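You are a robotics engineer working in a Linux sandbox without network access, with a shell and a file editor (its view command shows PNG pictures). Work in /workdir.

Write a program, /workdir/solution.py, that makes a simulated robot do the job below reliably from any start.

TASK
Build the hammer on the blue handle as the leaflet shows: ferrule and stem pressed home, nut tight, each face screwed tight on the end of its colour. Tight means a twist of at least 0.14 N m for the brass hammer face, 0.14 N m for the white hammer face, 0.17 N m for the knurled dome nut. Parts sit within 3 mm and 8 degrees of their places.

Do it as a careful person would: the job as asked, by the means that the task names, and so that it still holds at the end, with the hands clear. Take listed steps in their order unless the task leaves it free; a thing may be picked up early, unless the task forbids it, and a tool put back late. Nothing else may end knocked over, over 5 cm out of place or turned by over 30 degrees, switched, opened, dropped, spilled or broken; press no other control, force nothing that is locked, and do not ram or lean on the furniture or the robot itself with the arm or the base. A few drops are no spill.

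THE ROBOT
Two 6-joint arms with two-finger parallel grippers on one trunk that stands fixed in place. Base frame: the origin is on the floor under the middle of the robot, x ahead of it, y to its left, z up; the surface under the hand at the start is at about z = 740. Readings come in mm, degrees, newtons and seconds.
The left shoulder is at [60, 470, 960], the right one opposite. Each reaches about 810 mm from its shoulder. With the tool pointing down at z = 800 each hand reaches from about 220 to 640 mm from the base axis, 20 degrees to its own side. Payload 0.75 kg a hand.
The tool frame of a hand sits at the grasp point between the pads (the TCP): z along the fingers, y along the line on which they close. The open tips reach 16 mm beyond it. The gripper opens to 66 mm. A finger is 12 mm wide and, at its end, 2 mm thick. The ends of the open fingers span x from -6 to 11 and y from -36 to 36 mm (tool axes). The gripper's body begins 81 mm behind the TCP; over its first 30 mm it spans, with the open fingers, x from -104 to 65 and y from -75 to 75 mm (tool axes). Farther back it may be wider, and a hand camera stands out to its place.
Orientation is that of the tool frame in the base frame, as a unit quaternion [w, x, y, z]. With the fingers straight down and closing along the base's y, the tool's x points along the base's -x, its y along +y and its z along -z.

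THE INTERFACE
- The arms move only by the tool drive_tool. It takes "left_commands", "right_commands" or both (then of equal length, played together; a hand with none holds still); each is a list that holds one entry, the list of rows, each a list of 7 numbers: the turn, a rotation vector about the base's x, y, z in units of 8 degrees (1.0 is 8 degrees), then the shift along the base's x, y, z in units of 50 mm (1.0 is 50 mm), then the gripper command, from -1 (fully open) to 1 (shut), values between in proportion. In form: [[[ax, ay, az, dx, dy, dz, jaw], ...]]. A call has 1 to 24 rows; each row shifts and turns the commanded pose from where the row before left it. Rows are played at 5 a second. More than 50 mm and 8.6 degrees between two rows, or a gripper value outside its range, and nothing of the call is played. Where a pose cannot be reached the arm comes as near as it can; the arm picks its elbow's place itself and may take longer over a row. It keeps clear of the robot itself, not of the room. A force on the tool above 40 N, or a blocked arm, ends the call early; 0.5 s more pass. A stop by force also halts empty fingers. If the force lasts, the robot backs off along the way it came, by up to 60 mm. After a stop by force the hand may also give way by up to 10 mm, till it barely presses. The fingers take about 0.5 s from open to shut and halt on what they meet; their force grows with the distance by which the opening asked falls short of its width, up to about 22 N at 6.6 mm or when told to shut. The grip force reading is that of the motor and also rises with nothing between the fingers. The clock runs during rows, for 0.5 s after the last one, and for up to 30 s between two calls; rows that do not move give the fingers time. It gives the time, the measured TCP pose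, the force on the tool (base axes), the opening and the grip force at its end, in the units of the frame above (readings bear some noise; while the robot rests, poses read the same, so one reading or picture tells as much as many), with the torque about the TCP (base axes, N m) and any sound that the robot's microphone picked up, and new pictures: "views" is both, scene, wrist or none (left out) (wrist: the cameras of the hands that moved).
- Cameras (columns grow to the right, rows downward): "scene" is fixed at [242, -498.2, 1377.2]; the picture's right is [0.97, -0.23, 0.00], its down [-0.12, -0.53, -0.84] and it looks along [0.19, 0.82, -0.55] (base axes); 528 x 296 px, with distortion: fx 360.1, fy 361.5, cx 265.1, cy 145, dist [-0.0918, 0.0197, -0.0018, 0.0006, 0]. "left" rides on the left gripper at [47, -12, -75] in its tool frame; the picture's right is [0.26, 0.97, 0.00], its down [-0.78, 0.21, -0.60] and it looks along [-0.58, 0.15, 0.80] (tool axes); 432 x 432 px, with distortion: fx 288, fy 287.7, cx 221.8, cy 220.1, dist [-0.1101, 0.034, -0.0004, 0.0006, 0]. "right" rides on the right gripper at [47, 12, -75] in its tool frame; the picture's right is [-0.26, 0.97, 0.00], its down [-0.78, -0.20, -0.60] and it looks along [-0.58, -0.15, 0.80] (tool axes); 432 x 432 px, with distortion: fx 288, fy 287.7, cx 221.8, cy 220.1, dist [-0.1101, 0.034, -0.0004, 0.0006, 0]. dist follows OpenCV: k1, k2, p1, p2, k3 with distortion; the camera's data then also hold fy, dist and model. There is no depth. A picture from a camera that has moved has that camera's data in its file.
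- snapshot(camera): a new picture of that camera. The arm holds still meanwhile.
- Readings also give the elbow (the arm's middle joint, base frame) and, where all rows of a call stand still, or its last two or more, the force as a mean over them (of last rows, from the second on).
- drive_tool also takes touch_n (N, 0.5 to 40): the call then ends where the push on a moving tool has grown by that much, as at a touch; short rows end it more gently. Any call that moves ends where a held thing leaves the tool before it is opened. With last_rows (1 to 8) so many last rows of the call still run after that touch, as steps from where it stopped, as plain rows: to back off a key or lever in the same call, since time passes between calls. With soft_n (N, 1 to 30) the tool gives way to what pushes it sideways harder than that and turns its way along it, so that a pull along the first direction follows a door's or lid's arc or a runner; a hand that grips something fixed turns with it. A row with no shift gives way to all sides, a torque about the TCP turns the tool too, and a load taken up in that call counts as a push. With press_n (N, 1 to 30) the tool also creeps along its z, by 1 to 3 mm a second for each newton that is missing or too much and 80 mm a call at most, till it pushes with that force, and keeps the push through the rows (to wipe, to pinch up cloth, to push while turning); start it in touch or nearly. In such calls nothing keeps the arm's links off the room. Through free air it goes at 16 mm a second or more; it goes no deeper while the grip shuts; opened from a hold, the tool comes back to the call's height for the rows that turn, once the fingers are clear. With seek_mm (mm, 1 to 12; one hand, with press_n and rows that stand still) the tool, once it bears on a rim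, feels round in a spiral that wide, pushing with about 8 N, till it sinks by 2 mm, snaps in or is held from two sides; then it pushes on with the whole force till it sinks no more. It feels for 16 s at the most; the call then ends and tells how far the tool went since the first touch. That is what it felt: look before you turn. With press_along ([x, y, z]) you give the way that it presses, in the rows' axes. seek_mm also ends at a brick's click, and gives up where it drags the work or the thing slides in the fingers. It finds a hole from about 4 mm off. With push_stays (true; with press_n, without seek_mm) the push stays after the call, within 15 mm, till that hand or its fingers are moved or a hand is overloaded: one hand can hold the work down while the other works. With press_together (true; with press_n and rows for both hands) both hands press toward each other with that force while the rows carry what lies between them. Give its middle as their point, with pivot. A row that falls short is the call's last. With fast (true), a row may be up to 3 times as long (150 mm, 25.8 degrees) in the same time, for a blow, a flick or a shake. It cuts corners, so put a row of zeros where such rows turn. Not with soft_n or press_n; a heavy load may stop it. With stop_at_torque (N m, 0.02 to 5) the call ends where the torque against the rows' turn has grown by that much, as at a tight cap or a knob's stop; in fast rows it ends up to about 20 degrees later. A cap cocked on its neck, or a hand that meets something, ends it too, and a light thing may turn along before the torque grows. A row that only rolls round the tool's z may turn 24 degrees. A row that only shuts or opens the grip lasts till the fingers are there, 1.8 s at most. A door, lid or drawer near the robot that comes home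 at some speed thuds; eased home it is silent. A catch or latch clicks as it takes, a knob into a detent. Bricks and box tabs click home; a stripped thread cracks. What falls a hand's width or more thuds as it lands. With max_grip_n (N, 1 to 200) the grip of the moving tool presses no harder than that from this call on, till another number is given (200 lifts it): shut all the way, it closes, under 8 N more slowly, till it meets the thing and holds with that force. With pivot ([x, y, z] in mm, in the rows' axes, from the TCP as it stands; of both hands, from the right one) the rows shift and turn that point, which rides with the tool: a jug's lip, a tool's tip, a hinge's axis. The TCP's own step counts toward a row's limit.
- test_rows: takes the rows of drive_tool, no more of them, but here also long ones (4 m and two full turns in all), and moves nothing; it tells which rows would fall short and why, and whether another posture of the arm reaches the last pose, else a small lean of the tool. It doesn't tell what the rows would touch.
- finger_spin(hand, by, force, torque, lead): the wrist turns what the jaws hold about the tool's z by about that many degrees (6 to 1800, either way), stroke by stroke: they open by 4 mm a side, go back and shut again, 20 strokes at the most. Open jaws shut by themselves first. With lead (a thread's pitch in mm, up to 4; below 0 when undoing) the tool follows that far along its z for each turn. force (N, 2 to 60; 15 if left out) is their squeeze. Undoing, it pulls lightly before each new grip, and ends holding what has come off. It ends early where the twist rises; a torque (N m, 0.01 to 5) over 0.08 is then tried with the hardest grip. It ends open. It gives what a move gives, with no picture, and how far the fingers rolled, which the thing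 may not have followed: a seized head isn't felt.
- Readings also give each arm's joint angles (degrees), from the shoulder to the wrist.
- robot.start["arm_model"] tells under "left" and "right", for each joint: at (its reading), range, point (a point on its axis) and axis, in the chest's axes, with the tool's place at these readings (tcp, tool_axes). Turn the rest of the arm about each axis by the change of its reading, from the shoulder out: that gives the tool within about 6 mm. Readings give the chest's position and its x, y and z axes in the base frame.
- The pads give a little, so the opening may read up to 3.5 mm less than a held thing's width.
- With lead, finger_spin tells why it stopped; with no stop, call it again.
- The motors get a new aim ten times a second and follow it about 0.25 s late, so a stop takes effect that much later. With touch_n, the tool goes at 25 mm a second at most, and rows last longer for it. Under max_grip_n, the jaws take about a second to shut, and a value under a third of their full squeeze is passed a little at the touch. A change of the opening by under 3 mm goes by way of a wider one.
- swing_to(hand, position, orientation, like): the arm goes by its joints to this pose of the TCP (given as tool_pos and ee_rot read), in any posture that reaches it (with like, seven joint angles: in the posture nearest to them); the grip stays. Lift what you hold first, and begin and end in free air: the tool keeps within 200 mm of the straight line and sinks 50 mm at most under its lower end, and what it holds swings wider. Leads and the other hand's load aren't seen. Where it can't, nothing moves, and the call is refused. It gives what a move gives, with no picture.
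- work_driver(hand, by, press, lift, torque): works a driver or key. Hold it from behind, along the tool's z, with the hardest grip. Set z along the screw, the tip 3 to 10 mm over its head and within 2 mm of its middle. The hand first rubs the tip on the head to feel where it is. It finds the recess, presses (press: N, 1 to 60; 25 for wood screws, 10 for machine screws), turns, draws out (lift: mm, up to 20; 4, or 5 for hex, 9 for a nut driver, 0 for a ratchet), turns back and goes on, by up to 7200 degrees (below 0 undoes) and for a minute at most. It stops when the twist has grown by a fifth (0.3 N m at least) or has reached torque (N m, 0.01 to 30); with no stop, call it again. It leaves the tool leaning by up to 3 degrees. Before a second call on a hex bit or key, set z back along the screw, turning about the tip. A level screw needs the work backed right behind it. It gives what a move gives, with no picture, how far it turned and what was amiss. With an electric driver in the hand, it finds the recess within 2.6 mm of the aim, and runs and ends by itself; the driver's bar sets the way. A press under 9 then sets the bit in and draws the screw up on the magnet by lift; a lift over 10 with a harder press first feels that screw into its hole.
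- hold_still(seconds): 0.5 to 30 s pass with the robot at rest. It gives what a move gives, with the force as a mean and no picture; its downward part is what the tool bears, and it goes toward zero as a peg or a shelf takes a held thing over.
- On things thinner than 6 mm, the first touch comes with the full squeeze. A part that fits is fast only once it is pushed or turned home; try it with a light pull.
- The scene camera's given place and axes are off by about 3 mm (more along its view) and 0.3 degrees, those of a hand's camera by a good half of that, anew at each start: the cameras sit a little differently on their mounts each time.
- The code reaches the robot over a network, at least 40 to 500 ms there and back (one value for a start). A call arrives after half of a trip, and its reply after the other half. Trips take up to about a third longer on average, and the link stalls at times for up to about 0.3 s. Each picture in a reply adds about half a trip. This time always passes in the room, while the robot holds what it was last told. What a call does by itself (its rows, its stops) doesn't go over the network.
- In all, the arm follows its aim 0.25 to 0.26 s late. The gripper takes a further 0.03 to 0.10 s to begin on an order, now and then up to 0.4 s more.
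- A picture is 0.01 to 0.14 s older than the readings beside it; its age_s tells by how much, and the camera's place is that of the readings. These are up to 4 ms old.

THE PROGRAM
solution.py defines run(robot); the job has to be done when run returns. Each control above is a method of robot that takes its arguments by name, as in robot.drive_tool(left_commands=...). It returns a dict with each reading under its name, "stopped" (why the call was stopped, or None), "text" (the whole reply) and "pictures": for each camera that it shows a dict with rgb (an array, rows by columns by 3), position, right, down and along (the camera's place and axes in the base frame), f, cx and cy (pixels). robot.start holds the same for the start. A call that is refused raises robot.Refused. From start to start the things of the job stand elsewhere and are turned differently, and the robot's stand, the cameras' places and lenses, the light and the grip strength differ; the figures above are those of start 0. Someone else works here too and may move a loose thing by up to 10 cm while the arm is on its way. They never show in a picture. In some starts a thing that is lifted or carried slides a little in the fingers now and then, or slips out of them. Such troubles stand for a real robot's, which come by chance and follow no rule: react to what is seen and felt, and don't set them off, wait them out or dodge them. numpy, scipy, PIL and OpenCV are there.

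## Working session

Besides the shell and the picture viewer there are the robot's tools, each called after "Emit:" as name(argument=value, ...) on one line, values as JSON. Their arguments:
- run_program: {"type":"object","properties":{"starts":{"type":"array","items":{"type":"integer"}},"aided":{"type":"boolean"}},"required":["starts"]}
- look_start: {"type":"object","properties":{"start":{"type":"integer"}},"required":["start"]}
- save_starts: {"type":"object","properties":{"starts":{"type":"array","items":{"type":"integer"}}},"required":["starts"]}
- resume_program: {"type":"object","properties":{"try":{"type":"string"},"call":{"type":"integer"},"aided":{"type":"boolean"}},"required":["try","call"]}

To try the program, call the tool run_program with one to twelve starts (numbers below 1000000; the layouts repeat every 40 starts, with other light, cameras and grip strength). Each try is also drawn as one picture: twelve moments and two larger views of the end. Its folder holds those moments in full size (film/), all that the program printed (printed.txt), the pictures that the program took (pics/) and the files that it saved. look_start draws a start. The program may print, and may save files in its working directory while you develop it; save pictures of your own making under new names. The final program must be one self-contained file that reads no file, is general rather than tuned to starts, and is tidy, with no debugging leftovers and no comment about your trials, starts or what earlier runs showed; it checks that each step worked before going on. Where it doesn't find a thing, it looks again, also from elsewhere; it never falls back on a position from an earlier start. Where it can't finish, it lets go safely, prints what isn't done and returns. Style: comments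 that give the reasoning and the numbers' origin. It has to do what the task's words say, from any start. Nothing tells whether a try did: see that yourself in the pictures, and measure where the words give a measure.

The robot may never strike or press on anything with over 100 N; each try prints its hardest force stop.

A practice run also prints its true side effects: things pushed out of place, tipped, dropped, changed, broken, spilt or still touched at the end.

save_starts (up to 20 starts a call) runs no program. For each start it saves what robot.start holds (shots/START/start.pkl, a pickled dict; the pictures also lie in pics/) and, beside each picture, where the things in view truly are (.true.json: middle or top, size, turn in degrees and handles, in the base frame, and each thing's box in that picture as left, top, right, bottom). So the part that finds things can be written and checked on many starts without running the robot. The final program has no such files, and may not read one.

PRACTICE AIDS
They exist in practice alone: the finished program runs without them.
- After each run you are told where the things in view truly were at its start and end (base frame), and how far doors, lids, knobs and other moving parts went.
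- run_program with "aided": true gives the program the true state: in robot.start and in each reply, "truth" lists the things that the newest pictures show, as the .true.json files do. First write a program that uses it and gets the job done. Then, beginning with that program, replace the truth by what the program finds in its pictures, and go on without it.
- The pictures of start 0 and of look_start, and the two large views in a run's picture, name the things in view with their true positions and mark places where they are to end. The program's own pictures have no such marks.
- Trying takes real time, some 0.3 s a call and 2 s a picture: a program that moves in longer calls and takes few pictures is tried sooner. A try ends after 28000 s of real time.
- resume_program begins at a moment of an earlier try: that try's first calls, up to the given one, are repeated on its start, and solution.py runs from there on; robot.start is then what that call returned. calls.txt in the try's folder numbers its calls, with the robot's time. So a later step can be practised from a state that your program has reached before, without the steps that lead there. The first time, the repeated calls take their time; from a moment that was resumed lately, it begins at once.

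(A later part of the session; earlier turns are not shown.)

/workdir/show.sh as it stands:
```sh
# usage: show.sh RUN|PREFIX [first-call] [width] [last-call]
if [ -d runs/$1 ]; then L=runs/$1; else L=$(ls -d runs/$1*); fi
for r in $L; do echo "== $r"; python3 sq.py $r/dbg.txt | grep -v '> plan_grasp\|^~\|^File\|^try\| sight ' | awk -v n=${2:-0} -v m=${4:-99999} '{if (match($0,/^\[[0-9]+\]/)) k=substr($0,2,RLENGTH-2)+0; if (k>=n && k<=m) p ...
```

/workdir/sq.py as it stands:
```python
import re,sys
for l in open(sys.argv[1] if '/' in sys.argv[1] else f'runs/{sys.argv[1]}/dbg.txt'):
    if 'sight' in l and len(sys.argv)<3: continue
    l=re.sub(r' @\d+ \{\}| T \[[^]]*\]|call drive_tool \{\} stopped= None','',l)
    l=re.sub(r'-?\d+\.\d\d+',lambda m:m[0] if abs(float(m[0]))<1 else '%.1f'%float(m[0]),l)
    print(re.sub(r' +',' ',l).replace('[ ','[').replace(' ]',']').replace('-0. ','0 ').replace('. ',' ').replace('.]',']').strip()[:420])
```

Emit:
run_program(starts=[36,2,8,11,17,23,34,35,39], aided=true)

```text
start 36: the program ran to its end; ended at 1312 s after 732 calls; force stops 0; side effects: none; picture: runs/052_start36/film.png
truly, at the start (base frame, mm): copper neck sleeve middle [344.0, -41.0, 771.0], turned -52.0 degrees; black hammer head middle [477.0, -30.0, 775.0], turned 108.0 degrees; hammer ferrule middle [432.0, 232.0, 760.0], turned 96.0 degrees; steel hammer stem middle [445.0, 329.0, 806.0], turned 164.0 degrees; knurled dome nut middle [287.0, 46.0, 756.0], turned 162.0 degrees; brass hammer face middle [513.0, -157.0, 750.0], turned -98.0 degrees; white hammer face middle [431.0, -189.0, 763.0], turned 113.0 degrees; drilled hammer handle middle [435.0, 105.0, 833.0], turned -90.0 degrees; orange tin lid middle [350.0,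 -198.0, 747.0], turned -90.0 degrees; steel holding block middle [435.0, 105.0, 772.0], turned -90.0 degrees; orange tin lid middle [428.0, -206.0, 747.0], turned -92.0 degrees; small wax tin middle [350.0, -285.0, 758.0], turned -90.0 degrees; hammer parts board middle [425.0, 105.0, 761.0], turned -90.0 degrees; small wax tin middle [440.0, -285.0, 758.0], turned -90.0 degrees; polish bottle middle [350.0, -365.0, 783.0], turned -90.0 degrees; polish bottle middle [440.0, -365.0, 783.0], turned -90.0 degrees
truly, at the end (base frame, mm): copper neck sleeve middle [434.0, 105.0, 928.0], turned -24.0 degrees; black hammer head middle [434.0, 105.0, 958.0], turned 90.0 degrees; hammer ferrule middle [434.0, 105.0, 901.0], turned 104.0 degrees; steel hammer stem middle [434.0, 105.0, 929.0], turned 86.0 degrees; knurled dome nut middle [434.0, 105.0, 980.0], turned -170.0 degrees; brass hammer face middle [434.0, 71.0, 958.0], turned -1.0 degrees; white hammer face middle [434.0, 138.0, 958.0], turned -1.0 degrees; polish bottle middle [440.0, -365.0, 783.0], turned -90.0 degrees; small wax tin middle [440.0, -285.0, 758.0], turned -90.0 degrees; brown polish stand middle [540.0, -306.0, 755.0], turned -90.0 degrees; small wax tin middle [350.0, -285.0, 758.0], turned -90.0 degrees; drilled hammer handle middle [434.0, 105.0, 833.0], turned -88.0 degrees; yellow duster middle [392.0, 537.0, 761.0], its own corners [[438.0, 429.0, 741.0], [432.0, 508.0, 741.0], [341.0, 626.0, 743.0], [391.0, 446.0, 750.0]], 19% lying open; orange tin lid middle [429.0, -205.0, 747.0], turned -92.0 degrees; pink cloth middle [636.0, 484.0, 764.0], its own corners [[641.0, 591.0, 741.0], [630.0, 498.0, 741.0], [573.0, 446.0, 782.0], [619.0, 551.0, 751.0]], 23% lying open; orange tin lid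 middle [350.0, -198.0, 747.0], turned -90.0 degrees
The hammer is built.
calls 733 real 2333 cpu 296 rss 455

start 2: the program ran to its end; ended at 1301 s after 710 calls; force stops 0; side effects: none; picture: runs/052_start2/film.png
truly, at the start (base frame, mm): copper neck sleeve middle [466.0, 262.0, 771.0], turned -143.0 degrees; black hammer head middle [427.0, -80.0, 775.0], turned 112.0 degrees; hammer ferrule middle [469.0, 73.0, 760.0], turned -103.0 degrees; steel hammer stem middle [242.0, -19.0, 794.0], turned -98.0 degrees; knurled dome nut middle [464.0, -143.0, 763.0], turned -8.0 degrees; brass hammer face middle [380.0, -103.0, 763.0], turned -15.0 degrees; white hammer face middle [269.0, 95.0, 763.0], turned -51.0 degrees; drilled hammer handle middle [385.0, 55.0, 833.0], turned -90.0 degrees; steel holding block middle [385.0, 55.0, 772.0], turned -90.0 degrees; orange tin lid middle [300.0, -248.0, 747.0], turned -90.0 degrees; orange tin lid middle [390.0, -248.0, 747.0], turned -90.0 degrees; hammer parts board middle [375.0, 55.0, 761.0], turned -90.0 degrees; yellow duster middle [343.0, 487.0, 761.0], its own corners [[388.0, 379.0, 741.0], [382.0, 458.0, 741.0], [291.0, 576.0, 743.0], [341.0, 396.0, 750.0]], 19% lying open; small wax tin middle [300.0, -335.0, 758.0], turned -90.0 degrees; small wax tin middle [390.0, -335.0, 758.0], turned -90.0 degrees; pink cloth middle [586.0, 434.0, 764.0], its own corners [[591.0, 541.0, 741.0], [580.0, 447.0, 741.0], [524.0, 396.0, 782.0], [570.0, 500.0, 751.0]], 23% lying open
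truly, at the end (base frame, mm): copper neck sleeve middle [384.0, 55.0, 928.0], turned 5.0 degrees; black hammer head middle [385.0, 55.0, 958.0], turned 98.0 degrees; hammer ferrule middle [384.0, 55.0, 901.0], turned -102.0 degrees; steel hammer stem middle [384.0, 55.0, 929.0], turned -12.0 degrees; knurled dome nut middle [384.0, 55.0, 980.0], turned -80.0 degrees; brass hammer face middle [384.0, 21.0, 958.0], turned 0.0 degrees; white hammer face middle [385.0, 88.0, 958.0], turned -5.0 degrees; polish bottle middle [390.0, -415.0, 783.0], turned -90.0 degrees; brown polish stand middle [490.0, -356.0, 755.0], turned -90.0 degrees; small wax tin middle [390.0, -335.0, 758.0], turned -90.0 degrees; pink cloth middle [586.0, 434.0, 764.0], its own corners [[591.0, 541.0, 741.0], [580.0, 447.0, 741.0], [524.0, 396.0, 782.0], [570.0, 500.0, 751.0]], 23% lying open; polish bottle middle [300.0, -415.0, 783.0], turned -90.0 degrees; yellow duster middle [343.0, 487.0, 761.0], its own corners [[388.0, 379.0, 741.0], [382.0, 458.0, 741.0], [291.0, 576.0, 743.0], [341.0, 396.0, 750.0]], 19% lying open; orange tin lid middle [390.0, -248.0, 747.0], turned -90.0 degrees; small wax tin middle [300.0, -335.0, 758.0], turned -90.0 degrees; orange tin lid middle [300.0, -248.0, 747.0], turned -90.0 degrees
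The hammer is built.
calls 711 real 2197 cpu 165 rss 338

start 8: the program ran to its end; ended at 1554 s after 914 calls; force stops 0; side effects: none; picture: runs/052_start8/film.png
truly, at the start (base frame, mm): copper neck sleeve middle [523.0, 238.0, 771.0], turned -115.0 degrees; black hammer head middle [477.0, -30.0, 775.0], turned 109.0 degrees; hammer ferrule middle [344.0, 366.0, 747.0], turned 106.0 degrees; steel hammer stem middle [318.0, 114.0, 806.0], turned -125.0 degrees; knurled dome nut middle [330.0, 57.0, 763.0], turned -41.0 degrees; brass hammer face middle [525.0, 189.0, 763.0], turned -133.0 degrees; white hammer face middle [460.0, -174.0, 755.0], turned 133.0 degrees; drilled hammer handle middle [435.0, 105.0, 833.0], turned -90.0 degrees; orange tin lid middle [350.0, -198.0, 747.0], turned -90.0 degrees; orange tin lid middle [429.0, -197.0, 747.0], turned -98.0 degrees; steel holding block middle [435.0, 105.0, 772.0], turned -90.0 degrees; hammer parts board middle [425.0, 105.0, 761.0], turned -90.0 degrees; small wax tin middle [350.0, -285.0, 758.0], turned -90.0 degrees; small wax tin middle [440.0, -285.0, 758.0], turned -90.0 degrees; polish bottle middle [350.0, -365.0, 783.0], turned -90.0 degrees; polish bottle middle [440.0, -365.0, 783.0], turned -90.0 degrees
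truly, at the end (base frame, mm): copper neck sleeve middle [434.0, 105.0, 928.0], turned -121.0 degrees; black hammer head middle [434.0, 105.0, 958.0], turned 95.0 degrees; hammer ferrule middle [434.0, 105.0, 901.0], turned -4.0 degrees; steel hammer stem middle [434.0, 105.0, 929.0], turned -178.0 degrees; knurled dome nut middle [434.0, 105.0, 980.0], turned -163.0 degrees; brass hammer face middle [434.0, 71.0, 958.0], turned 0.0 degrees; white hammer face middle [434.0, 138.0, 958.0], turned 0.0 degrees; polish bottle middle [440.0, -365.0, 783.0], turned -90.0 degrees; polish bottle middle [350.0, -365.0, 783.0], turned -90.0 degrees; small wax tin middle [440.0, -285.0, 758.0], turned -90.0 degrees; brown polish stand middle [540.0, -306.0, 755.0], turned -90.0 degrees; small wax tin middle [350.0, -285.0, 758.0], turned -90.0 degrees; drilled hammer handle middle [434.0, 105.0, 833.0], turned -94.0 degrees; yellow duster middle [392.0, 537.0, 761.0], its own corners [[438.0, 429.0, 741.0], [432.0, 508.0, 741.0], [341.0, 626.0, 743.0], [391.0, 446.0, 750.0]], 19% lying open; orange tin lid middle [429.0, -197.0, 747.0], turned -98.0 degrees; pink cloth middle [636.0, 484.0, 764.0], its own corners [[641.0, 591.0, 741.0], [630.0, 498.0, 741.0], [573.0, 446.0, 782.0], [619.0, 551.0, 751.0]], 23% lying open
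Trouble: stopped in row 1 (right hand): the held thing left the tool; the commanded pose is now the measured one
Trouble: the white face cannot be put on as it lies in the left hand
The hammer is built.
calls 915 real 2495 cpu 181 rss 363

start 11: the program ran to its end; ended at 1324 s after 697 calls; force stops 0; side effects: none; picture: runs/052_start11/film.png
truly, at the start (base frame, mm): copper neck sleeve middle [382.0, 267.0, 771.0], turned -164.0 degrees; black hammer head middle [427.0, -80.0, 775.0], turned 110.0 degrees; hammer ferrule middle [470.0, 50.0, 760.0], turned 35.0 degrees; steel hammer stem middle [242.0, 252.0, 794.0], turned 83.0 degrees; knurled dome nut middle [288.0, 123.0, 763.0], turned 18.0 degrees; brass hammer face middle [428.0, 174.0, 763.0], turned 72.0 degrees; white hammer face middle [254.0, 47.0, 763.0], turned 160.0 degrees; drilled hammer handle middle [385.0, 55.0, 833.0], turned -90.0 degrees; steel holding block middle [385.0, 55.0, 772.0], turned -90.0 degrees; hammer parts board middle [375.0, 55.0, 761.0], turned -90.0 degrees; orange tin lid middle [390.0, -248.0, 747.0], turned -90.0 degrees; orange tin lid middle [300.0, -248.0, 747.0], turned -90.0 degrees; hammer leaflet middle [659.0, 59.0, 875.0], turned -88.0 degrees; small wax tin middle [390.0, -335.0, 758.0], turned -90.0 degrees; small wax tin middle [300.0, -335.0, 758.0], turned -90.0 degrees; yellow duster middle [343.0, 487.0, 761.0], its own corners [[388.0, 379.0, 741.0], [382.0, 458.0, 741.0], [291.0, 576.0, 743.0], [341.0, 396.0, 750.0]], 19% lying open
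truly, at the end (base frame, mm): copper neck sleeve middle [384.0, 54.0, 928.0], turned -47.0 degrees; black hammer head middle [384.0, 54.0, 958.0], turned 98.0 degrees; hammer ferrule middle [384.0, 54.0, 901.0], turned 20.0 degrees; steel hammer stem middle [384.0, 54.0, 929.0], turned -165.0 degrees; knurled dome nut middle [384.0, 54.0, 980.0], turned 165.0 degrees; brass hammer face middle [385.0, 21.0, 958.0], turned 0.0 degrees; white hammer face middle [384.0, 87.0, 958.0], turned 180.0 degrees; polish bottle middle [390.0, -415.0, 783.0], turned -90.0 degrees; brown polish stand middle [490.0, -356.0, 755.0], turned -90.0 degrees; small wax tin middle [390.0, -335.0, 758.0], turned -90.0 degrees; pink cloth middle [586.0, 434.0, 764.0], its own corners [[591.0, 541.0, 741.0], [580.0, 447.0, 741.0], [524.0, 396.0, 782.0], [570.0, 500.0, 751.0]], 23% lying open; polish bottle middle [300.0, -415.0, 783.0], turned -90.0 degrees; yellow duster middle [343.0, 487.0, 761.0], its own corners [[388.0, 379.0, 741.0], [382.0, 458.0, 741.0], [291.0, 576.0, 743.0], [341.0, 396.0, 750.0]], 19% lying open; orange tin lid middle [390.0, -248.0, 747.0], turned -90.0 degrees; small wax tin middle [300.0, -335.0, 758.0], turned -90.0 degrees; orange tin lid middle [300.0, -248.0, 747.0], turned -90.0 degrees
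The hammer is built.
calls 698 real 2476 cpu 280 rss 412

start 17: the program ran to its end; ended at 1052 s after 531 calls; force stops 0; side effects: hammer handle is still touched; hammer nut is still touched; picture: runs/052_start17/film.png
truly, at the start (base frame, mm): copper neck sleeve middle [454.0, 277.0, 771.0], turned 46.0 degrees; black hammer head middle [527.0, -80.0, 775.0], turned 103.0 degrees; hammer ferrule middle [540.0, 173.0, 760.0], turned 36.0 degrees; steel hammer stem middle [352.0, 202.0, 806.0], turned -92.0 degrees; knurled dome nut middle [398.0, 11.0, 763.0], turned 44.0 degrees; brass hammer face middle [430.0, -193.0, 751.0], turned -102.0 degrees; white hammer face middle [418.0, -39.0, 763.0], turned -148.0 degrees; drilled hammer handle middle [485.0, 55.0, 833.0], turned -90.0 degrees; steel holding block middle [485.0, 55.0, 772.0], turned -90.0 degrees; hammer parts board middle [475.0, 55.0, 761.0], turned -90.0 degrees; orange tin lid middle [400.0, -248.0, 747.0], turned -90.0 degrees; orange tin lid middle [490.0, -248.0, 747.0], turned -90.0 degrees; small wax tin middle [400.0, -335.0, 758.0], turned -90.0 degrees; small wax tin middle [490.0, -335.0, 758.0], turned -90.0 degrees; polish bottle middle [400.0, -415.0, 783.0], turned -90.0 degrees
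truly, at the end (base frame, mm): copper neck sleeve middle [485.0, 56.0, 928.0], turned -73.0 degrees; black hammer head middle [485.0, 57.0, 958.0], turned -90.0 degrees; hammer ferrule middle [485.0, 56.0, 901.0], turned 52.0 degrees; steel hammer stem middle [485.0, 57.0, 929.0], turned 92.0 degrees; knurled dome nut middle [484.0, 63.0, 1001.0], turned -12.0 degrees; brass hammer face middle [430.0, -193.0, 751.0], turned -102.0 degrees; white hammer face middle [418.0, -39.0, 763.0], turned -148.0 degrees; drilled hammer handle middle [485.0, 56.0, 834.0], turned -92.0 degrees; steel holding block middle [485.0, 55.0, 772.0], turned -90.0 degrees; hammer parts board middle [475.0, 55.0, 761.0], turned -90.0 degrees; hammer leaflet middle [765.0, 44.0, 875.0], turned -89.0 degrees; orange tin lid middle [490.0, -248.0, 747.0], turned -90.0 degrees; orange tin lid middle [400.0, -248.0, 747.0], turned -90.0 degrees; small wax tin middle [490.0, -335.0, 758.0], turned -90.0 degrees; small wax tin middle [400.0, -335.0, 758.0], turned -90.0 degrees; brown polish stand middle [590.0, -356.0, 755.0], turned -90.0 degrees
Trouble: the head is no longer in the left hand
Trouble: the nut does not take on its thread
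Trouble: the nut does not take on its thread
Trouble: the nut does not take on its thread
ValueError: need at least one array to concatenate
calls 532 real 1758 cpu 258 rss 373

start 23: the program ran to its end; ended at 1644 s after 1066 calls; force stops 0; side effects: none; picture: runs/052_start23/film.png
truly, at the start (base frame, mm): copper neck sleeve middle [357.0, 197.0, 771.0], turned 178.0 degrees; black hammer head middle [527.0, -80.0, 775.0], turned 110.0 degrees; hammer ferrule middle [479.0, 139.0, 760.0], turned 161.0 degrees; steel hammer stem middle [577.0, 152.0, 806.0], turned -47.0 degrees; knurled dome nut middle [559.0, -141.0, 763.0], turned 115.0 degrees; brass hammer face middle [453.0, -87.0, 763.0], turned 100.0 degrees; white hammer face middle [370.0, 92.0, 763.0], turned 65.0 degrees; drilled hammer handle middle [485.0, 55.0, 833.0], turned -90.0 degrees; steel holding block middle [485.0, 55.0, 772.0], turned -90.0 degrees; hammer parts board middle [475.0, 55.0, 761.0], turned -90.0 degrees; orange tin lid middle [400.0, -248.0, 747.0], turned -90.0 degrees; yellow duster middle [442.0, 487.0, 761.0], its own corners [[488.0, 379.0, 741.0], [482.0, 458.0, 741.0], [391.0, 576.0, 743.0], [441.0, 396.0, 750.0]], 19% lying open; hammer leaflet middle [725.0, 46.0, 875.0], turned -93.0 degrees; orange tin lid middle [490.0, -248.0, 747.0], turned -90.0 degrees; small wax tin middle [400.0, -335.0, 758.0], turned -90.0 degrees
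truly, at the end (base frame, mm): copper neck sleeve middle [485.0, 56.0, 928.0], turned 155.0 degrees; black hammer head middle [485.0, 55.0, 958.0], turned 114.0 degrees; hammer ferrule middle [485.0, 56.0, 901.0], turned -95.0 degrees; steel hammer stem middle [485.0, 56.0, 929.0], turned 20.0 degrees; knurled dome nut middle [485.0, 56.0, 980.0], turned 130.0 degrees; brass hammer face middle [485.0, 22.0, 958.0], turned -1.0 degrees; white hammer face middle [486.0, 89.0, 958.0], turned -180.0 degrees; polish bottle middle [490.0, -415.0, 783.0], turned -90.0 degrees; polish bottle middle [400.0, -415.0, 783.0], turned -90.0 degrees; small wax tin middle [490.0, -335.0, 758.0], turned -90.0 degrees; small wax tin middle [400.0, -335.0, 758.0], turned -90.0 degrees; yellow duster middle [442.0, 487.0, 761.0], its own corners [[488.0, 379.0, 741.0], [482.0, 458.0, 741.0], [391.0, 576.0, 743.0], [441.0, 396.0, 750.0]], 19% lying open; orange tin lid middle [490.0, -248.0, 747.0], turned -90.0 degrees; orange tin lid middle [400.0, -248.0, 747.0], turned -90.0 degrees; brown polish stand middle [590.0, -356.0, 755.0], turned -90.0 degrees; pink cloth middle [686.0, 434.0, 764.0], its own corners [[691.0, 541.0, 741.0], [680.0, 448.0, 741.0], [623.0, 396.0, 782.0], [669.0, 501.0, 751.0]], 23% lying open
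Trouble: stopped in row 8 (right hand): the held thing left the tool; the commanded pose is now the measured one
Trouble: the left hand shut to 31 mm on the nut
The hammer is built.
calls 1067 real 2934 cpu 291 rss 342

start 34: the program ran to its end; ended at 1473 s after 881 calls; force stops 0; side effects: none; picture: runs/052_start34/film.png
truly, at the start (base frame, mm): copper neck sleeve middle [521.0, 162.0, 771.0], turned 94.0 degrees; black hammer head middle [477.0, -80.0, 775.0], turned 115.0 degrees; hammer ferrule middle [513.0, 48.0, 760.0], turned 144.0 degrees; steel hammer stem middle [521.0, 226.0, 806.0], turned -26.0 degrees; knurled dome nut middle [481.0, -189.0, 751.0], turned 144.0 degrees; brass hammer face middle [411.0, 166.0, 763.0], turned -132.0 degrees; white hammer face middle [318.0, -224.0, 754.0], turned -160.0 degrees; drilled hammer handle middle [435.0, 55.0, 833.0], turned -90.0 degrees; orange tin lid middle [351.0, -249.0, 747.0], turned -90.0 degrees; orange tin lid middle [440.0, -248.0, 747.0], turned -90.0 degrees; steel holding block middle [435.0, 55.0, 772.0], turned -90.0 degrees; small wax tin middle [350.0, -335.0, 758.0], turned -90.0 degrees; hammer parts board middle [425.0, 55.0, 761.0], turned -90.0 degrees; small wax tin middle [440.0, -335.0, 758.0], turned -90.0 degrees; polish bottle middle [350.0, -415.0, 783.0], turned -90.0 degrees; polish bottle middle [440.0, -415.0, 783.0], turned -90.0 degrees
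truly, at the end (base frame, mm): copper neck sleeve middle [434.0, 55.0, 928.0], turned 52.0 degrees; black hammer head middle [434.0, 55.0, 958.0], turned 98.0 degrees; hammer ferrule middle [434.0, 55.0, 901.0], turned 161.0 degrees; steel hammer stem middle [434.0, 55.0, 929.0], turned -76.0 degrees; knurled dome nut middle [434.0, 54.0, 980.0], turned 62.0 degrees; brass hammer face middle [434.0, 22.0, 958.0], turned 180.0 degrees; white hammer face middle [434.0, 88.0, 958.0], turned 1.0 degrees; polish bottle middle [440.0, -415.0, 783.0], turned -90.0 degrees; small wax tin middle [440.0, -335.0, 758.0], turned -90.0 degrees; brown polish stand middle [540.0, -356.0, 755.0], turned -90.0 degrees; small wax tin middle [350.0, -335.0, 758.0], turned -90.0 degrees; yellow duster middle [393.0, 487.0, 761.0], its own corners [[438.0, 379.0, 741.0], [432.0, 458.0, 741.0], [341.0, 576.0, 743.0], [391.0, 396.0, 750.0]], 19% lying open; orange tin lid middle [440.0, -248.0, 747.0], turned -90.0 degrees; orange tin lid middle [351.0, -249.0, 747.0], turned -90.0 degrees; pink cloth middle [636.0, 434.0, 764.0], its own corners [[641.0, 541.0, 741.0], [630.0, 447.0, 741.0], [574.0, 396.0, 782.0], [620.0, 500.0, 751.0]], 23% lying open; drilled hammer handle middle [434.0, 55.0, 833.0], turned -87.0 degrees
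Trouble: stopped in row 4 (left hand): the held thing left the tool; the commanded pose is now the measured one
The hammer is built.
calls 882 real 2445 cpu 301 rss 340

start 35: the program ran to its end; ended at 767 s after 322 calls; force stops 1, the hardest at 40 N; side effects: hammer handle is still touched; hammer nut is still touched; picture: runs/052_start35/film.png
truly, at the start (base frame, mm): copper neck sleeve middle [359.0, -42.0, 771.0], turned 54.0 degrees; black hammer head middle [527.0, -80.0, 775.0], turned 101.0 degrees; hammer ferrule middle [375.0, 115.0, 760.0], turned 106.0 degrees; steel hammer stem middle [370.0, 59.0, 806.0], turned -68.0 degrees; knurled dome nut middle [362.0, 12.0, 763.0], turned 22.0 degrees; brass hammer face middle [555.0, 140.0, 763.0], turned 84.0 degrees; white hammer face middle [370.0, -137.0, 763.0], turned 29.0 degrees; drilled hammer handle middle [485.0, 55.0, 833.0], turned -90.0 degrees; steel holding block middle [485.0, 55.0, 772.0], turned -90.0 degrees; orange tin lid middle [400.0, -248.0, 747.0], turned -90.0 degrees; hammer parts board middle [475.0, 55.0, 761.0], turned -90.0 degrees; orange tin lid middle [490.0, -248.0, 747.0], turned -90.0 degrees; polish bottle middle [400.0, -415.0, 783.0], turned -90.0 degrees; small wax tin middle [490.0, -335.0, 758.0], turned -90.0 degrees
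truly, at the end (base frame, mm): copper neck sleeve middle [483.0, 45.0, 958.0], turned 79.0 degrees; black hammer head middle [483.0, 46.0, 988.0], turned -68.0 degrees; hammer ferrule middle [483.0, 45.0, 931.0], turned -150.0 degrees; steel hammer stem middle [483.0, 45.0, 959.0], turned -72.0 degrees; knurled dome nut middle [483.0, 46.0, 1017.0], turned -18.0 degrees; brass hammer face middle [555.0, 140.0, 763.0], turned 85.0 degrees; white hammer face middle [371.0, -137.0, 763.0], turned 29.0 degrees; drilled hammer handle middle [483.0, 44.0, 863.0], turned -81.0 degrees; steel holding block middle [485.0, 55.0, 772.0], turned -90.0 degrees; hammer parts board middle [475.0, 55.0, 761.0], turned -90.0 degrees; hammer leaflet middle [739.0, 72.0, 875.0], turned -88.0 degrees; orange tin lid middle [490.0, -248.0, 747.0], turned -90.0 degrees; orange tin lid middle [400.0, -248.0, 747.0], turned -90.0 degrees; brown polish stand middle [590.0, -356.0, 755.0], turned -90.0 degrees; pink cloth middle [686.0, 434.0, 764.0], its own corners [[691.0, 541.0, 741.0], [680.0, 447.0, 741.0], [624.0, 396.0, 782.0], [670.0, 500.0, 751.0]], 23% lying open
Trouble: the left hand shut to 0 mm on the nut
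Trouble: stopped in row 5 (left hand): the force on the tool passed its limit at 40 N (the readings are from after the stop); the commanded pose is now the measured one
ValueError: need at least one array to concatenate
calls 323 real 1248 cpu 158 rss 331

start 39: the program ran to its end; ended at 2194 s after 1135 calls; force stops 0; side effects: none; picture: runs/052_start39/film.png
truly, at the start (base frame, mm): copper neck sleeve middle [463.0, 297.0, 771.0], turned 35.0 degrees; black hammer head middle [527.0, -30.0, 775.0], turned 104.0 degrees; hammer ferrule middle [479.0, 236.0, 760.0], turned 175.0 degrees; steel hammer stem middle [385.0, 133.0, 806.0], turned -47.0 degrees; knurled dome nut middle [424.0, 20.0, 763.0], turned 163.0 degrees; brass hammer face middle [356.0, -175.0, 755.0], turned -121.0 degrees; white hammer face middle [358.0, -52.0, 763.0], turned 10.0 degrees; drilled hammer handle middle [485.0, 105.0, 833.0], turned -90.0 degrees; steel holding block middle [485.0, 105.0, 772.0], turned -90.0 degrees; orange tin lid middle [383.0, -203.0, 747.0], turned -71.0 degrees; hammer parts board middle [475.0, 105.0, 761.0], turned -90.0 degrees; yellow duster middle [443.0, 537.0, 761.0], its own corners [[488.0, 429.0, 741.0], [482.0, 508.0, 741.0], [391.0, 626.0, 743.0], [441.0, 446.0, 750.0]], 19% lying open; orange tin lid middle [490.0, -198.0, 747.0], turned -90.0 degrees; small wax tin middle [400.0, -285.0, 758.0], turned -90.0 degrees; small wax tin middle [490.0, -285.0, 758.0], turned -90.0 degrees; polish bottle middle [400.0, -365.0, 783.0], turned -90.0 degrees
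truly, at the end (base frame, mm): copper neck sleeve middle [485.0, 105.0, 928.0], turned 121.0 degrees; black hammer head middle [484.0, 105.0, 958.0], turned -102.0 degrees; hammer ferrule middle [485.0, 105.0, 901.0], turned 76.0 degrees; steel hammer stem middle [485.0, 105.0, 929.0], turned -40.0 degrees; knurled dome nut middle [485.0, 105.0, 980.0], turned -61.0 degrees; brass hammer face middle [485.0, 71.0, 958.0], turned -180.0 degrees; white hammer face middle [484.0, 138.0, 958.0], turned 0.0 degrees; polish bottle middle [490.0, -365.0, 783.0], turned -90.0 degrees; polish bottle middle [400.0, -365.0, 783.0], turned -90.0 degrees; small wax tin middle [490.0, -285.0, 758.0], turned -90.0 degrees; small wax tin middle [400.0, -285.0, 758.0], turned -90.0 degrees; yellow duster middle [443.0, 537.0, 761.0], its own corners [[488.0, 429.0, 741.0], [482.0, 508.0, 741.0], [391.0, 626.0, 743.0], [441.0, 446.0, 750.0]], 19% lying open; drilled hammer handle middle [485.0, 105.0, 833.0], turned -174.0 degrees; brown polish stand middle [590.0, -306.0, 755.0], turned -90.0 degrees; orange tin lid middle [490.0, -198.0, 747.0], turned -90.0 degrees; orange tin lid middle [384.0, -203.0, 747.0], turned -72.0 degrees
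Trouble: stopped in row 8 (right hand): the held thing left the tool; the commanded pose is now the measured one
Trouble: the head is nowhere to be seen
Trouble: the head is not seen on the hammer
Trouble: stopped in row 8 (right hand): the held thing left the tool; the commanded pose is now the measured one
Trouble: the head is nowhere to be seen
Trouble: the head is not seen on the hammer
The hammer is built.
calls 1136 real 3250 cpu 647 rss 359
```

```bash
cd /workdir; tail -22 runs/052_start35/dbg.txt | cut -c1-200; bash show.sh 052_start35 225 200 | head -90
```

```text
         ~~~~^^^^
  File "solution.py", line 2153, in screw_on
    start_thread(arm)
    ~~~~~~~~~~~~^^^^^
  File "solution.py", line 2286, in g
    dbg('>',name,*[x.name for x in a if hasattr(x,'name')],'t %.0f'%next(o['time_s'] for _,_,o in LOG.log[::-1] if 'time_s' in o));r=f(*a,**k)
                                                                                                                                     ~^^^^^^^^
  File "solution.py", line 2039, in start_thread
    first_turn(arm, seat)
    ~~~~~~~~~~^^^^^^^^^^^
  File "solution.py", line 2286, in g
    dbg('>',name,*[x.name for x in a if hasattr(x,'name')],'t %.0f'%next(o['time_s'] for _,_,o in LOG.log[::-1] if 'time_s' in o));r=f(*a,**k)
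                                                                                                                                     ~^^^^^^^^
  File "solution.py", line 2025, in first_turn
    arm.follow(postures[np.cumprod(leeway(postures) > -2) > 0], free=False)
    ~~~~~~~~~~^^^^^^^^^^^^^^^^^^^^^^^^^^^^^^^^^^^^^^^^^^^^^^^^^^^^^^^^^^^^^
  File "solution.py", line 872, in follow
    path = paced(np.array([start, *postures]), mm, degrees)
  File "solution.py", line 1079, in paced
    dense = np.concatenate([np.linspace(a, b, int(sweep(a, b) / 15) + 2) for a, b in zip(postures, postures[1:])])
ValueError: need at least one array to concatenate

== runs/052_start35
[237] match NEAR nut 0.35 [-124 -45 -3] 4 e 47.9 t 12/0
[237] match nut 0.87 [-81 -61 9] 5 e 0.7 t 1/0
[237] < plan_grasp 1.8 left pitch 20 open 42
[242] > take left nut t 610
[253] inhand left at [2.6 0.23 14.1] pitch 20.6 w 22.8 43 0.9 centre [-80.5 -59.7 52.9] tilt 0.6 TRUTH nut [-80 -60 54] tilt 0 yaw 22.0
[259] inspect nut 59 0.91 [0.03 -0.98 -0.91 0.25 -2.3 0.1] centre [3 3.8 254.6] tilt 2.5 yaw 9.7 TRUTH nut [4 4 253] tilt 1 yaw -22.0
[259] > steady right handle nut t 648
[262] hammer r 311 0.58 [0.08 0 1.1] [0.12 -0.87 203.8] TRUTH head [0 0 204] tilt
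[262] > take right handle t 654
[266] > start_thread left t 663
[266] > bring left t 663
[268] inhand left at [2.3 0.1 14.2] pitch 23.1 w 22.7 44 0.81 centre [0.68 -0.34 257.0] tilt 0.1 TRUTH nut [2 -1 258] tilt 3 yaw -23.0
[269] hammer l 119 0.83 [0 -0.07 2.4] [-0.18 0.03 203.4] TRUTH head [0 0 204] tilt
[272] > first_turn left t 673
[275] > bring left t 680
[276] call drive_tool {} stopped= stopped in row 5 (left hand): the force on the tool passed its limit at 40 N (the readings are from after the stop); the commanded pose is now the measured one stoppe
[277] TROUBLE stopped in row 5 (left hand): the force on the tool passed its limit at 40 N (the readings are from after the stop); the commanded pose is now the measured one @ screw_on start_thread br
[277] checkpoint 277
[286] inspect nut 71 0.84 [0.88 0.98 -1.1 1.9 1.8 0.75] centre [-2.9 -2.8 264.7] tilt 3.4 yaw 66.5 TRUTH nut [-2 -2 263] tilt 4 yaw -23.0
[286] > steady right handle nut t 705
[289] hammer r 507 0.35 [0.46 1.8 -4.6] [8.8 -2.2 202.5] TRUTH head [-1 -4 234] tilt
[289] > take right handle t 712
[304] > start_thread left t 736
[304] > bring left t 736
[306] inhand left at [2.7 0.5 15.0] pitch 13.4 w 22.5 43 0.69 centre [-0.94 0.37 263.2] tilt 8.9 TRUTH nut [0 0 264] tilt 4 yaw -26.0
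[307] hammer l 132 0.59 [2.0 -0.63 10.4] [-1.8 -6.5 203.8] TRUTH head [-1 -2 234] tilt
[322] > first_turn left t 767
[322] Traceback (most recent call last):
if persist(screw_on if part.torque else slide_on, cell, part):
r=_persist(s,cell,*a,**k)
step(cell, *arguments)
start_thread(arm)
dbg('>',name,*[x.name for x in a if hasattr(x,'name')],'t %.0f'%next(o['time_s'] for _,_,o in LOG.log[::-1] if 'time_s' in o));r=f(*a,**k)
first_turn(arm, seat)
dbg('>',name,*[x.name for x in a if hasattr(x,'name')],'t %.0f'%next(o['time_s'] for _,_,o in LOG.log[::-1] if 'time_s' in o));r=f(*a,**k)
arm.follow(postures[np.cumprod(leeway(postures) > -2) > 0], free=False)
path = paced(np.array([start, *postures]), mm, degrees)
dense = np.concatenate([np.linspace(a, b, int(sweep(a, b) / 15) + 2) for a, b in zip(postures, postures[1:])])
ValueError: need at least one array to concatenate
```

```bash
cd /workdir && cat dev/att.py dev/tr.py; python3 dev/att.py 052; bash show.sh 052_start17 0 200 | grep -n "DONE\|TROUBLE" 
```

```text
import re,glob,sys
for f in sorted(sum([glob.glob(f'runs/{a}*/dbg.txt') for a in sys.argv[1:]],[])):
    out=[];on=False
    for l in open(f):
        if '> start_thread' in l: on=True;out.append('|')
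        if '> steady' in l or 'TROUBLE' in l: on=False
        if on and 'inhand' in l:
            m=re.search(r'pitch ([\d.]+).*centre \[(.*?)\].*TRUTH (\w+).*?\[(.*?)\] tilt (\d+) yaw ([-\d.]+)',l)
            e=[float(a)-float(b) for a,b in zip(m[2].split(),m[4].split())]
            out.append(f"{m[3][0]} p{float(m[1]):.0f} e{sum(x*x for x in e)**.5:.0f} "+(f"t{m[5]}" if m[3]=='nut' else f"t{int(m[5])-90} y{(float(m[6])+90)%180-90:.0f}")+',')
    print(f[5:-8].replace('start',''),' '.join(out)[:330])
import sys; sys.path.insert(0,'/workdir/dev')
from ld import *
def trace(name,side,a,b,point=None):
    r=Run(name);cks=sorted(int(f.split('ck')[-1][:-4]) for f in glob.glob(f'/workdir/runs/{name}/ck*.pkl'));ck=next((c for c in cks if c>=b),cks[-1])
    d=pickle.load(open(f'/workdir/runs/{name}/ck{ck}.pkl','rb'));A=d['arms'][side=='right'];c=object.__new__(Calibration);c.__dict__.update(A['cal'])
    f=[k for k in r.notes if k['kind']=='fit' and k['n']<=b and r.vn[k['views'][0]]['arm']==side]
    grip=inv(r.view(f[-1]['views'][0]).tool)@f[-1]['pose'] if point is None else shift(point)@turn(Y,180)
    for n in range(a,b+1):
        k,kw,o=r.log[n]
        if side+'_tool_pos' not in o: continue
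        T=pose(Rotation.from_quat(np.roll(o[side+'_ee_rot'],-1)).as_matrix(),o[side+'_tool_pos']);t=c.tool(joints_for(inv(A['shoulder'])@T))
        print(n,k[:5],(t@grip)[:3,3].round(1),'tilt %.1f'%angle((t@grip)[:3,2],Z),o[side+'_ft_force'],o[side+'_gripper_width'],o.get('heard') or '')
if __name__=='__main__': trace(sys.argv[1],sys.argv[2],int(sys.argv[3]),int(sys.argv[4]),eval(sys.argv[5]) if len(sys.argv)>5 else None)
052_11 | n p1 e1 t2, | b p0 e1 t-1 y0, | w p2 e1 t-1 y-1,
052_17 | n p25 e8 t1, n p26 e17 t1, n p26 e18 t2, | n p26 e16 t2, n p34 e16 t2, n p29 e12 t10, | n p22 e3 t1, n p15 e16 t1, n p15 e29 t7, | n p18 e25 t8, n p11 e23 t3,
052_2 | n p23 e1 t1, | b p1 e4 t0 y0, b p1 e5 t0 y-1, b p1 e6 t1 y-1, | w p0 e1 t-1 y29,
052_23 | n p24 e2 t1, | b p0 e2 t-1 y7, | w p7 e1 t-1 y2,
052_34 | n p7 e1 t1, | b p0 e1 t1 y0, | w p0 e2 t0 y-2,
052_35 | n p23 e2 t3, | n p13 e1 t4,
052_36 | n p22 e1 t2, | b p1 e2 t1 y-3, | w p3 e1 t-2 y-2,
052_39 | n p10 e1 t0, n p10 e1 t0, | b p1 e1 t0 y-1, | w p2 e1 t0 y-2,
052_8 | n p0 e1 t2, | b p0 e2 t1 y-1, | w p10 e1 t0 y-1, | w p10 e2 t-2 y-5,
15:[54] DONE
42:[83] DONE ferrule
80:[176] DONE stem
95:[202] DONE sleeve
110:[237] TROUBLE the head is no longer in the left hand @ slide_on fetch pick glide follow play
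127:[293] DONE head
154:[364] TROUBLE the nut does not take on its thread @ screw_on start_thread
173:[410] TROUBLE the nut does not take on its thread @ screw_on start_thread
199:[493] TROUBLE the nut does not take on its thread @ screw_on start_thread
```

```bash
cd /workdir && python3 dev/tr.py 052_start35 left 268 277; python3 dev/tr.py 052_start35 right 268 277 "(0,0,8)"; bash show.sh 052_start17 293 190 412
```

```text
270 drive [  0.4   0.2 232.5] tilt 0.1 [13.2, -11.7, 1.9] 22.7 
271 drive [  0.3   0.4 223.6] tilt 0.7 [-8.5, 8.7, 1.2] 22.7 
272 drive [  0.2   0.5 223.6] tilt 0.7 [-8.4, 6.5, -0.4] 22.7 
273 drive [  0.3   0.6 223.5] tilt 0.6 [-14.4, 11.4, -3.8] 22.7 
274 drive [  0.1   4.8 232. ] tilt 1.2 [-19.3, 14.7, -18.0] 22.7 
275 drive [  0.4   6.  232. ] tilt 2.2 [-15.2, 10.6, -13.8] 22.7 
276 drive [  2.4   4.7 231.2] tilt 4.6 [-14.3, 11.3, -6.6] 22.7 
277 swing [  2.2   5.2 231.2] tilt 4.8 [-15.7, 12.0, -15.0] 22.7 
270 drive [ -0.1  -2.2 109.6] tilt 70.0 [1.8, -0.3, 0.8] 27.0 
271 drive [  0.   -2.2 109.6] tilt 69.9 [0.2, 0.7, 0.1] 27.0 
272 drive [ -0.1  -2.2 109.6] tilt 69.9 [0.9, 0.1, -0.2] 27.0 
273 drive [ -0.1  -2.1 109.4] tilt 69.9 [0.7, -0.3, -0.1] 27.0 
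274 drive [ -0.1   0.1 117.7] tilt 70.8 [-1.9, -4.0, 2.9] 27.0 
275 drive [ -0.3   0.4 117.8] tilt 70.7 [-1.2, -1.4, 2.7] 27.0 
276 drive [  0.8  -0.5 116.7] tilt 70.6 [-1.2, -0.6, -0.8] 27.0 
277 swing [  0.5  -0.3 116.6] tilt 70.6 [-0.9, -0.4, 0.9] 27.0 
== runs/052_start17
[293] hammer l 366 0.75 [-0.17 -0.1 2.0] [-0.27 1.7 204.3] TRUTH head [0 1 204] tilt
[293] gap head 0.5 sup 0.83 ang 83 head [0 1 204] tilt 90 yaw -4.0
[293] DONE head
[293] checkpoint 293
[293] < plan_grasp 1.8 left pitch 20 open 42
[293] < plan_grasp 1.8 left pitch 20 open 42
[293] > locate nut t 630
[293] < plan_grasp 1.8 left pitch 20 open 42
[297] seen nut 64 0.74 [0.4 -0.4 -0.5]
[297] seen white face 107 0.88 [0.4 0 0.3]
[297] > take left nut t 642
[311] inhand left at [1.3 0.29 14.3] pitch 25.1 w 22.9 48 0.92 centre [-86.2 -43.7 53.0] tilt 1.1 TRUTH nut [-86 -43 54] tilt 1 yaw 45.0
[316] inspect nut 76 0.90 [3.2 0.95 0.69 -1.8 0.29 -0.83] centre [0.77 -0.52 257.4] tilt 1.9 yaw -67.9 TRUTH nut [2 3 257] tilt 2 yaw 8.0
[316] > steady right handle nut t 675
[320] hammer r 311 0.67 [-0.04 -0.15 1.9] [-0.54 0.24 203.5] TRUTH head [0 1 204] tilt
[320] > take right handle t 684
[330] > start_thread left t 698
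[330] > bring left t 698
[332] inhand left at [5.5 2.4 20.7] pitch 25.3 w 22.6 57 0.62 centre [1.2 -3.4 255.9] tilt 0.2 TRUTH nut [1 3 260] tilt 1 yaw 6.0
[333] hammer l 123 0.72 [-0.04 -0.24 2.6] [-0.73 0.13 203.4] TRUTH head [0 0 204] tilt
[339] > first_turn left t 709
[342] > bring left t 714
[344] inhand left at [6.3 2.9 31.0] pitch 25.7 w 22.6 60 0.66 centre [1.1 -3.8 249.4] tilt 0.5 TRUTH nut [-1 7 262] tilt 1 yaw 9.0
[345] hammer l 92 0.53 [-0.13 -0.16 3.2] [-0.5 0.49 203.5] TRUTH head [0 0 204] tilt
[349] > first_turn left t 724
[352] > bring left t 729
[354] inhand left at [5.8 1.6 31.9] pitch 25.6 w 22.6 61 0.66 centre [1.2 0.4 257.3] tilt 0.3 TRUTH nut [1 12 271] tilt 2 yaw -5.0
[355] hammer l 149 0.58 [0.01 -0.21 2.2] [-0.75 -0.05 204.6] TRUTH head [0 -1 204] tilt
[361] > first_turn left t 741
[364] TROUBLE the nut does not take on its thread @ screw_on start_thread
[364] checkpoint 364
[373] inspect nut 73 0.31 [-2.7 1.1 -4.3 1.9 0.93 0.89] centre [-2.9 2.4 261.2] tilt 2.3 yaw -80.6 TRUTH nut [-4 10 273] tilt 1 yaw 9.0
[373] > steady right handle nut t 766
[377] hammer r 315 0.66 [0.04 -0.28 2.0] [-1.3 -0.14 203.5] TRUTH head [0 0 204] tilt
[377] > take right handle t 774
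[382] > start_thread left t 783
[382] > bring left t 783
[384] inhand left at [6.4 0.44 30.6] pitch 25.9 w 22.6 60 0.62 centre [-0.62 -0.56 261.4] tilt 1.3 TRUTH nut [-4 10 273] tilt 2 yaw 6.0
[385] hammer l 103 0.51 [0.08 -0.46 1.5] [-1.5 -0.32 203.4] TRUTH head [-1 0 204] tilt
[388] > first_turn left t 791
[391] > bring left t 797
[393] inhand left at [-4.5 1.1 29.5] pitch 33.8 w 22.6 45 0.61 centre [-7.4 7.6 253.2] tilt 8.0 TRUTH nut [-7 10 269] tilt 2 yaw 8.0
[394] hammer l 114 0.81 [-0.22 -0.27 3.5] [-0.76 0.58 204.2] TRUTH head [0 1 204] tilt
[397] > first_turn left t 806
[400] > bring left t 811
[402] inhand left at [-2.3 1.5 25.8] pitch 29.4 w 22.6 50 0.6 centre [-4.0 0.69 262.8] tilt 4.9 TRUTH nut [-4 5 274] tilt 10 yaw 10.0
[403] hammer l 99 0.81 [-0.14 -0.11 2.3] [-0.34 0.33 203.6] TRUTH head [0 1 204] tilt
[407] > first_turn left t 822
[410] TROUBLE the nut does not take on its thread @ screw_on start_thread
[410] checkpoint 410
```

```bash
cd /workdir && for r in 2 8 11 23 34 36 39; do bash show.sh 052_start$r 0 190 | grep "inspect"; done; bash show.sh 052_start2 0 190 | grep -A22 "inspect brass"
```

```text
[221] inspect nut 77 0.92 [3.1 -0.22 -0.68 -2.2 1.9 -0.74] centre [4.4 -2.3 265.8] tilt 3.1 yaw -33.9 TRUTH nut [4 0 265] tilt 3 yaw -15.0
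[423] inspect brass face 94 0.79 [-5.2 1.3 2.1 0.4 -0.9 0.01] centre [-6.7 -60.2 209.2] tilt 90.7 yaw -2.6 TRUTH brass face [-5 -61 204] tilt 90 yaw -3.0
[600] inspect white face 100 0.88 [-1.6 0.44 2.3 -0.14 0.53 0] centre [0.26 57.5 204.1] tilt 89.4 yaw 0.5 TRUTH white face [2 59 203] tilt 90 yaw 11.0
[196] inspect nut 59 0.94 [0.62 -0.38 2.6 0.03 -1.1 0] centre [3.2 3.9 257.5] tilt 1.0 yaw 63.4 TRUTH nut [3 5 256] tilt 1 yaw -102.0
[586] inspect brass face 92 0.81 [-5.7 -1.8 1.3 -0.14 0.33 0] centre [-7.1 -58.1 206.8] tilt 89.0 yaw -0.9 TRUTH brass face [-6 -58 201] tilt 90 yaw -1.0
[744] inspect white face 89 0.82 [-6.2 -1.4 3.4 0.12 1.6 -0.01] centre [-3.7 53.8 206.2] tilt 89.4 yaw 1.0 TRUTH white face [3 54 205] tilt 91 yaw 0.0
[794] inspect white face 81 0.83 [4.6 -0.55 4.2 -0.55 -1.6 -0.02] centre [7.0 58.9 202.3] tilt 92.5 yaw -2.6 TRUTH white face [2 61 203] tilt 87 yaw -4.0
[188] inspect nut 58 0.95 [2.4 0.07 -0.21 0.47 -1.5 0.01] centre [-0.78 -0.65 257.6] tilt 2.1 yaw -2.4 TRUTH nut [0 0 257] tilt 1 yaw -119.0
[427] inspect brass face 120 0.75 [-7.6 0.28 1.6 -0.08 -2.2 -0] centre [-1.8 -58.2 210.9] tilt 92.0 yaw -2.1 TRUTH brass face [-2 -58 204] tilt 91 yaw -2.0
[586] inspect white face 74 0.86 [2.2 -0.5 1.4 0.57 2.0 -0.01] centre [3.4 61.9 202.2] tilt 88.2 yaw 1.5 TRUTH white face [1 62 204] tilt 90 yaw 179.0
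[280] inspect nut 79 0.91 [1.9 -0.28 0.44 -0.14 4.0 -0.05] centre [1.2 0.16 262.9] tilt 4.6 yaw 11.2 TRUTH nut [1 2 262] tilt 5 yaw 85.0
[802] inspect brass face 107 0.72 [-6.6 -1.2 0.89 -0.2 -0.76 -0] centre [-3.3 -58.6 205.7] tilt 90.1 yaw 0.9 TRUTH brass face [-1 -59 201] tilt 90 yaw 4.0
[944] inspect white face 81 0.86 [4 -0.58 2.7 0.28 1.2 -0] centre [1.9 59.3 201.6] tilt 89.6 yaw 2.0 TRUTH white face [-1 61 203] tilt 90 yaw 1.0
[300] inspect nut 61 0.94 [1.3 -0.87 -1.6 -0.07 1.7 -0.01] centre [-0.03 -1.9 262.3] tilt 1.7 yaw 17.3 TRUTH nut [0 -1 261] tilt 3 yaw 122.0
[586] inspect brass face 104 0.72 [-4.7 -0.36 2.1 0.25 -0.38 0] centre [-3.4 -56.5 211.8] tilt 90.3 yaw -0.3 TRUTH brass face [-2 -57 207] tilt 91 yaw 180.0
[761] inspect white face 77 0.84 [4.9 0.25 2.2 -0.34 0.64 0] centre [3.7 59.0 199.6] tilt 89.8 yaw 0.6 TRUTH white face [0 60 200] tilt 90 yaw 1.0
[224] inspect nut 93 0.75 [-0.23 0.37 -1.7 -0.65 14.9 -0.25] centre [-2.6 2.5 261.9] tilt 15.0 yaw 28.5 TRUTH nut [-1 2 261] tilt 13 yaw -93.0
[441] inspect brass face 101 0.73 [-5.4 0.5 2.4 0.46 -0.32 -0] centre [-5.2 -60.7 205.1] tilt 90.4 yaw -1.3 TRUTH brass face [-3 -61 200] tilt 91 yaw -4.0
[597] inspect white face 87 0.86 [2.2 -0.84 1.6 -0.31 5.6 0.02] centre [1.3 60.8 199.1] tilt 87.0 yaw 4.9 TRUTH white face [-2 61 199] tilt 91 yaw 179.0
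[438] inspect nut 58 0.85 [1.3 1.1 -1.6 0.31 4.6 0.05] centre [-3.4 -1.4 256.7] tilt 5.0 yaw 29.8 TRUTH nut [-2 0 256] tilt 5 yaw 96.0
[843] inspect brass face 102 0.84 [-3.8 1.0 1.9 0.29 0.23 0] centre [-1.9 -63.1 201.1] tilt 89.2 yaw -1.0 TRUTH brass face [1 -64 196] tilt 90 yaw 180.0
[1017] inspect white face 92 0.82 [0.02 0.66 3.0 -0.52 1.7 0.01] centre [-2.7 56.3 202.4] tilt 89.8 yaw 1.3 TRUTH white face [-2 58 201] tilt 90 yaw -1.0
[423] inspect brass face 94 0.79 [-5.2 1.3 2.1 0.4 -0.9 0.01] centre [-6.7 -60.2 209.2] tilt 90.7 yaw -2.6 TRUTH brass face [-5 -61 204] tilt 90 yaw -3.0
[423] > steady left head brass face t 840
[426] hammer l 580 0.72 [0.58 -0.08 -2.4] [-0.33 0.28 205.1] TRUTH head [0 0 204] tilt
[426] > take left head t 846
[430] > start_thread right t 856
[430] > bring right t 856
[432] inhand right at [-3.5 2.1 10.9] pitch 0.8 w 27.0 93 0.48 centre [1.8 -67.5 197.2] tilt 90.1 TRUTH brass face [4 -64 198] tilt 90 yaw 0.0
[433] hammer r 327 0.48 [0.13 0.05 -1.4] [-0.53 -1.1 204.3] TRUTH head [0 0 204] tilt
[438] > first_turn right t 867
[441] > bring right t 874
[444] inhand right at [-3.5 2.1 10.9] pitch 0.8 w 27.0 94 0.48 centre [-1.9 -68.7 197.2] tilt 89.4 TRUTH brass face [0 -64 198] tilt 90 yaw -1.0
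[445] hammer r 293 0.58 [1.6 0.13 -0.73] [0.06 -5.3 203.5] TRUTH head [1 0 204] tilt
[454] > first_turn right t 899
[457] > bring right t 906
[460] inhand right at [-3.5 2.1 10.9] pitch 0.8 w 27.0 94 0.48 centre [-0.88 -74.1 192.9] tilt 90.9 TRUTH brass face [1 -69 194] tilt 91 yaw -1.0
[461] hammer r 256 0.62 [-0.24 0.27 -0.41] [0.8 0.5 203.5] TRUTH head [1 0 204] tilt
[465] > first_turn right t 928
[468] > steady left head brass face t 936
[468] > tighten right brass face t 936
[476] hammer r 298 0.53 [1.9 -0.74 -0.75] [-2.5 -6.7 203.5] TRUTH head [-2 -3 204] tilt
[480] regrip brass face gap 3.6 true 4.0 tips [-0.22 -0.3 5.7] lean 2.1 w 26.9 27.7 J6 -160
[504] hammer r 348 0.6 [1.9 -1.1 -0.75] [-3.0 -6.5 203.3] TRUTH head [-2 -3 204] tilt
[505] regrip brass face gap 2.5 true 3.0 tips [0.26 -0.2 7] lean 2.1 w 27.2 27.7 J6 -160
```

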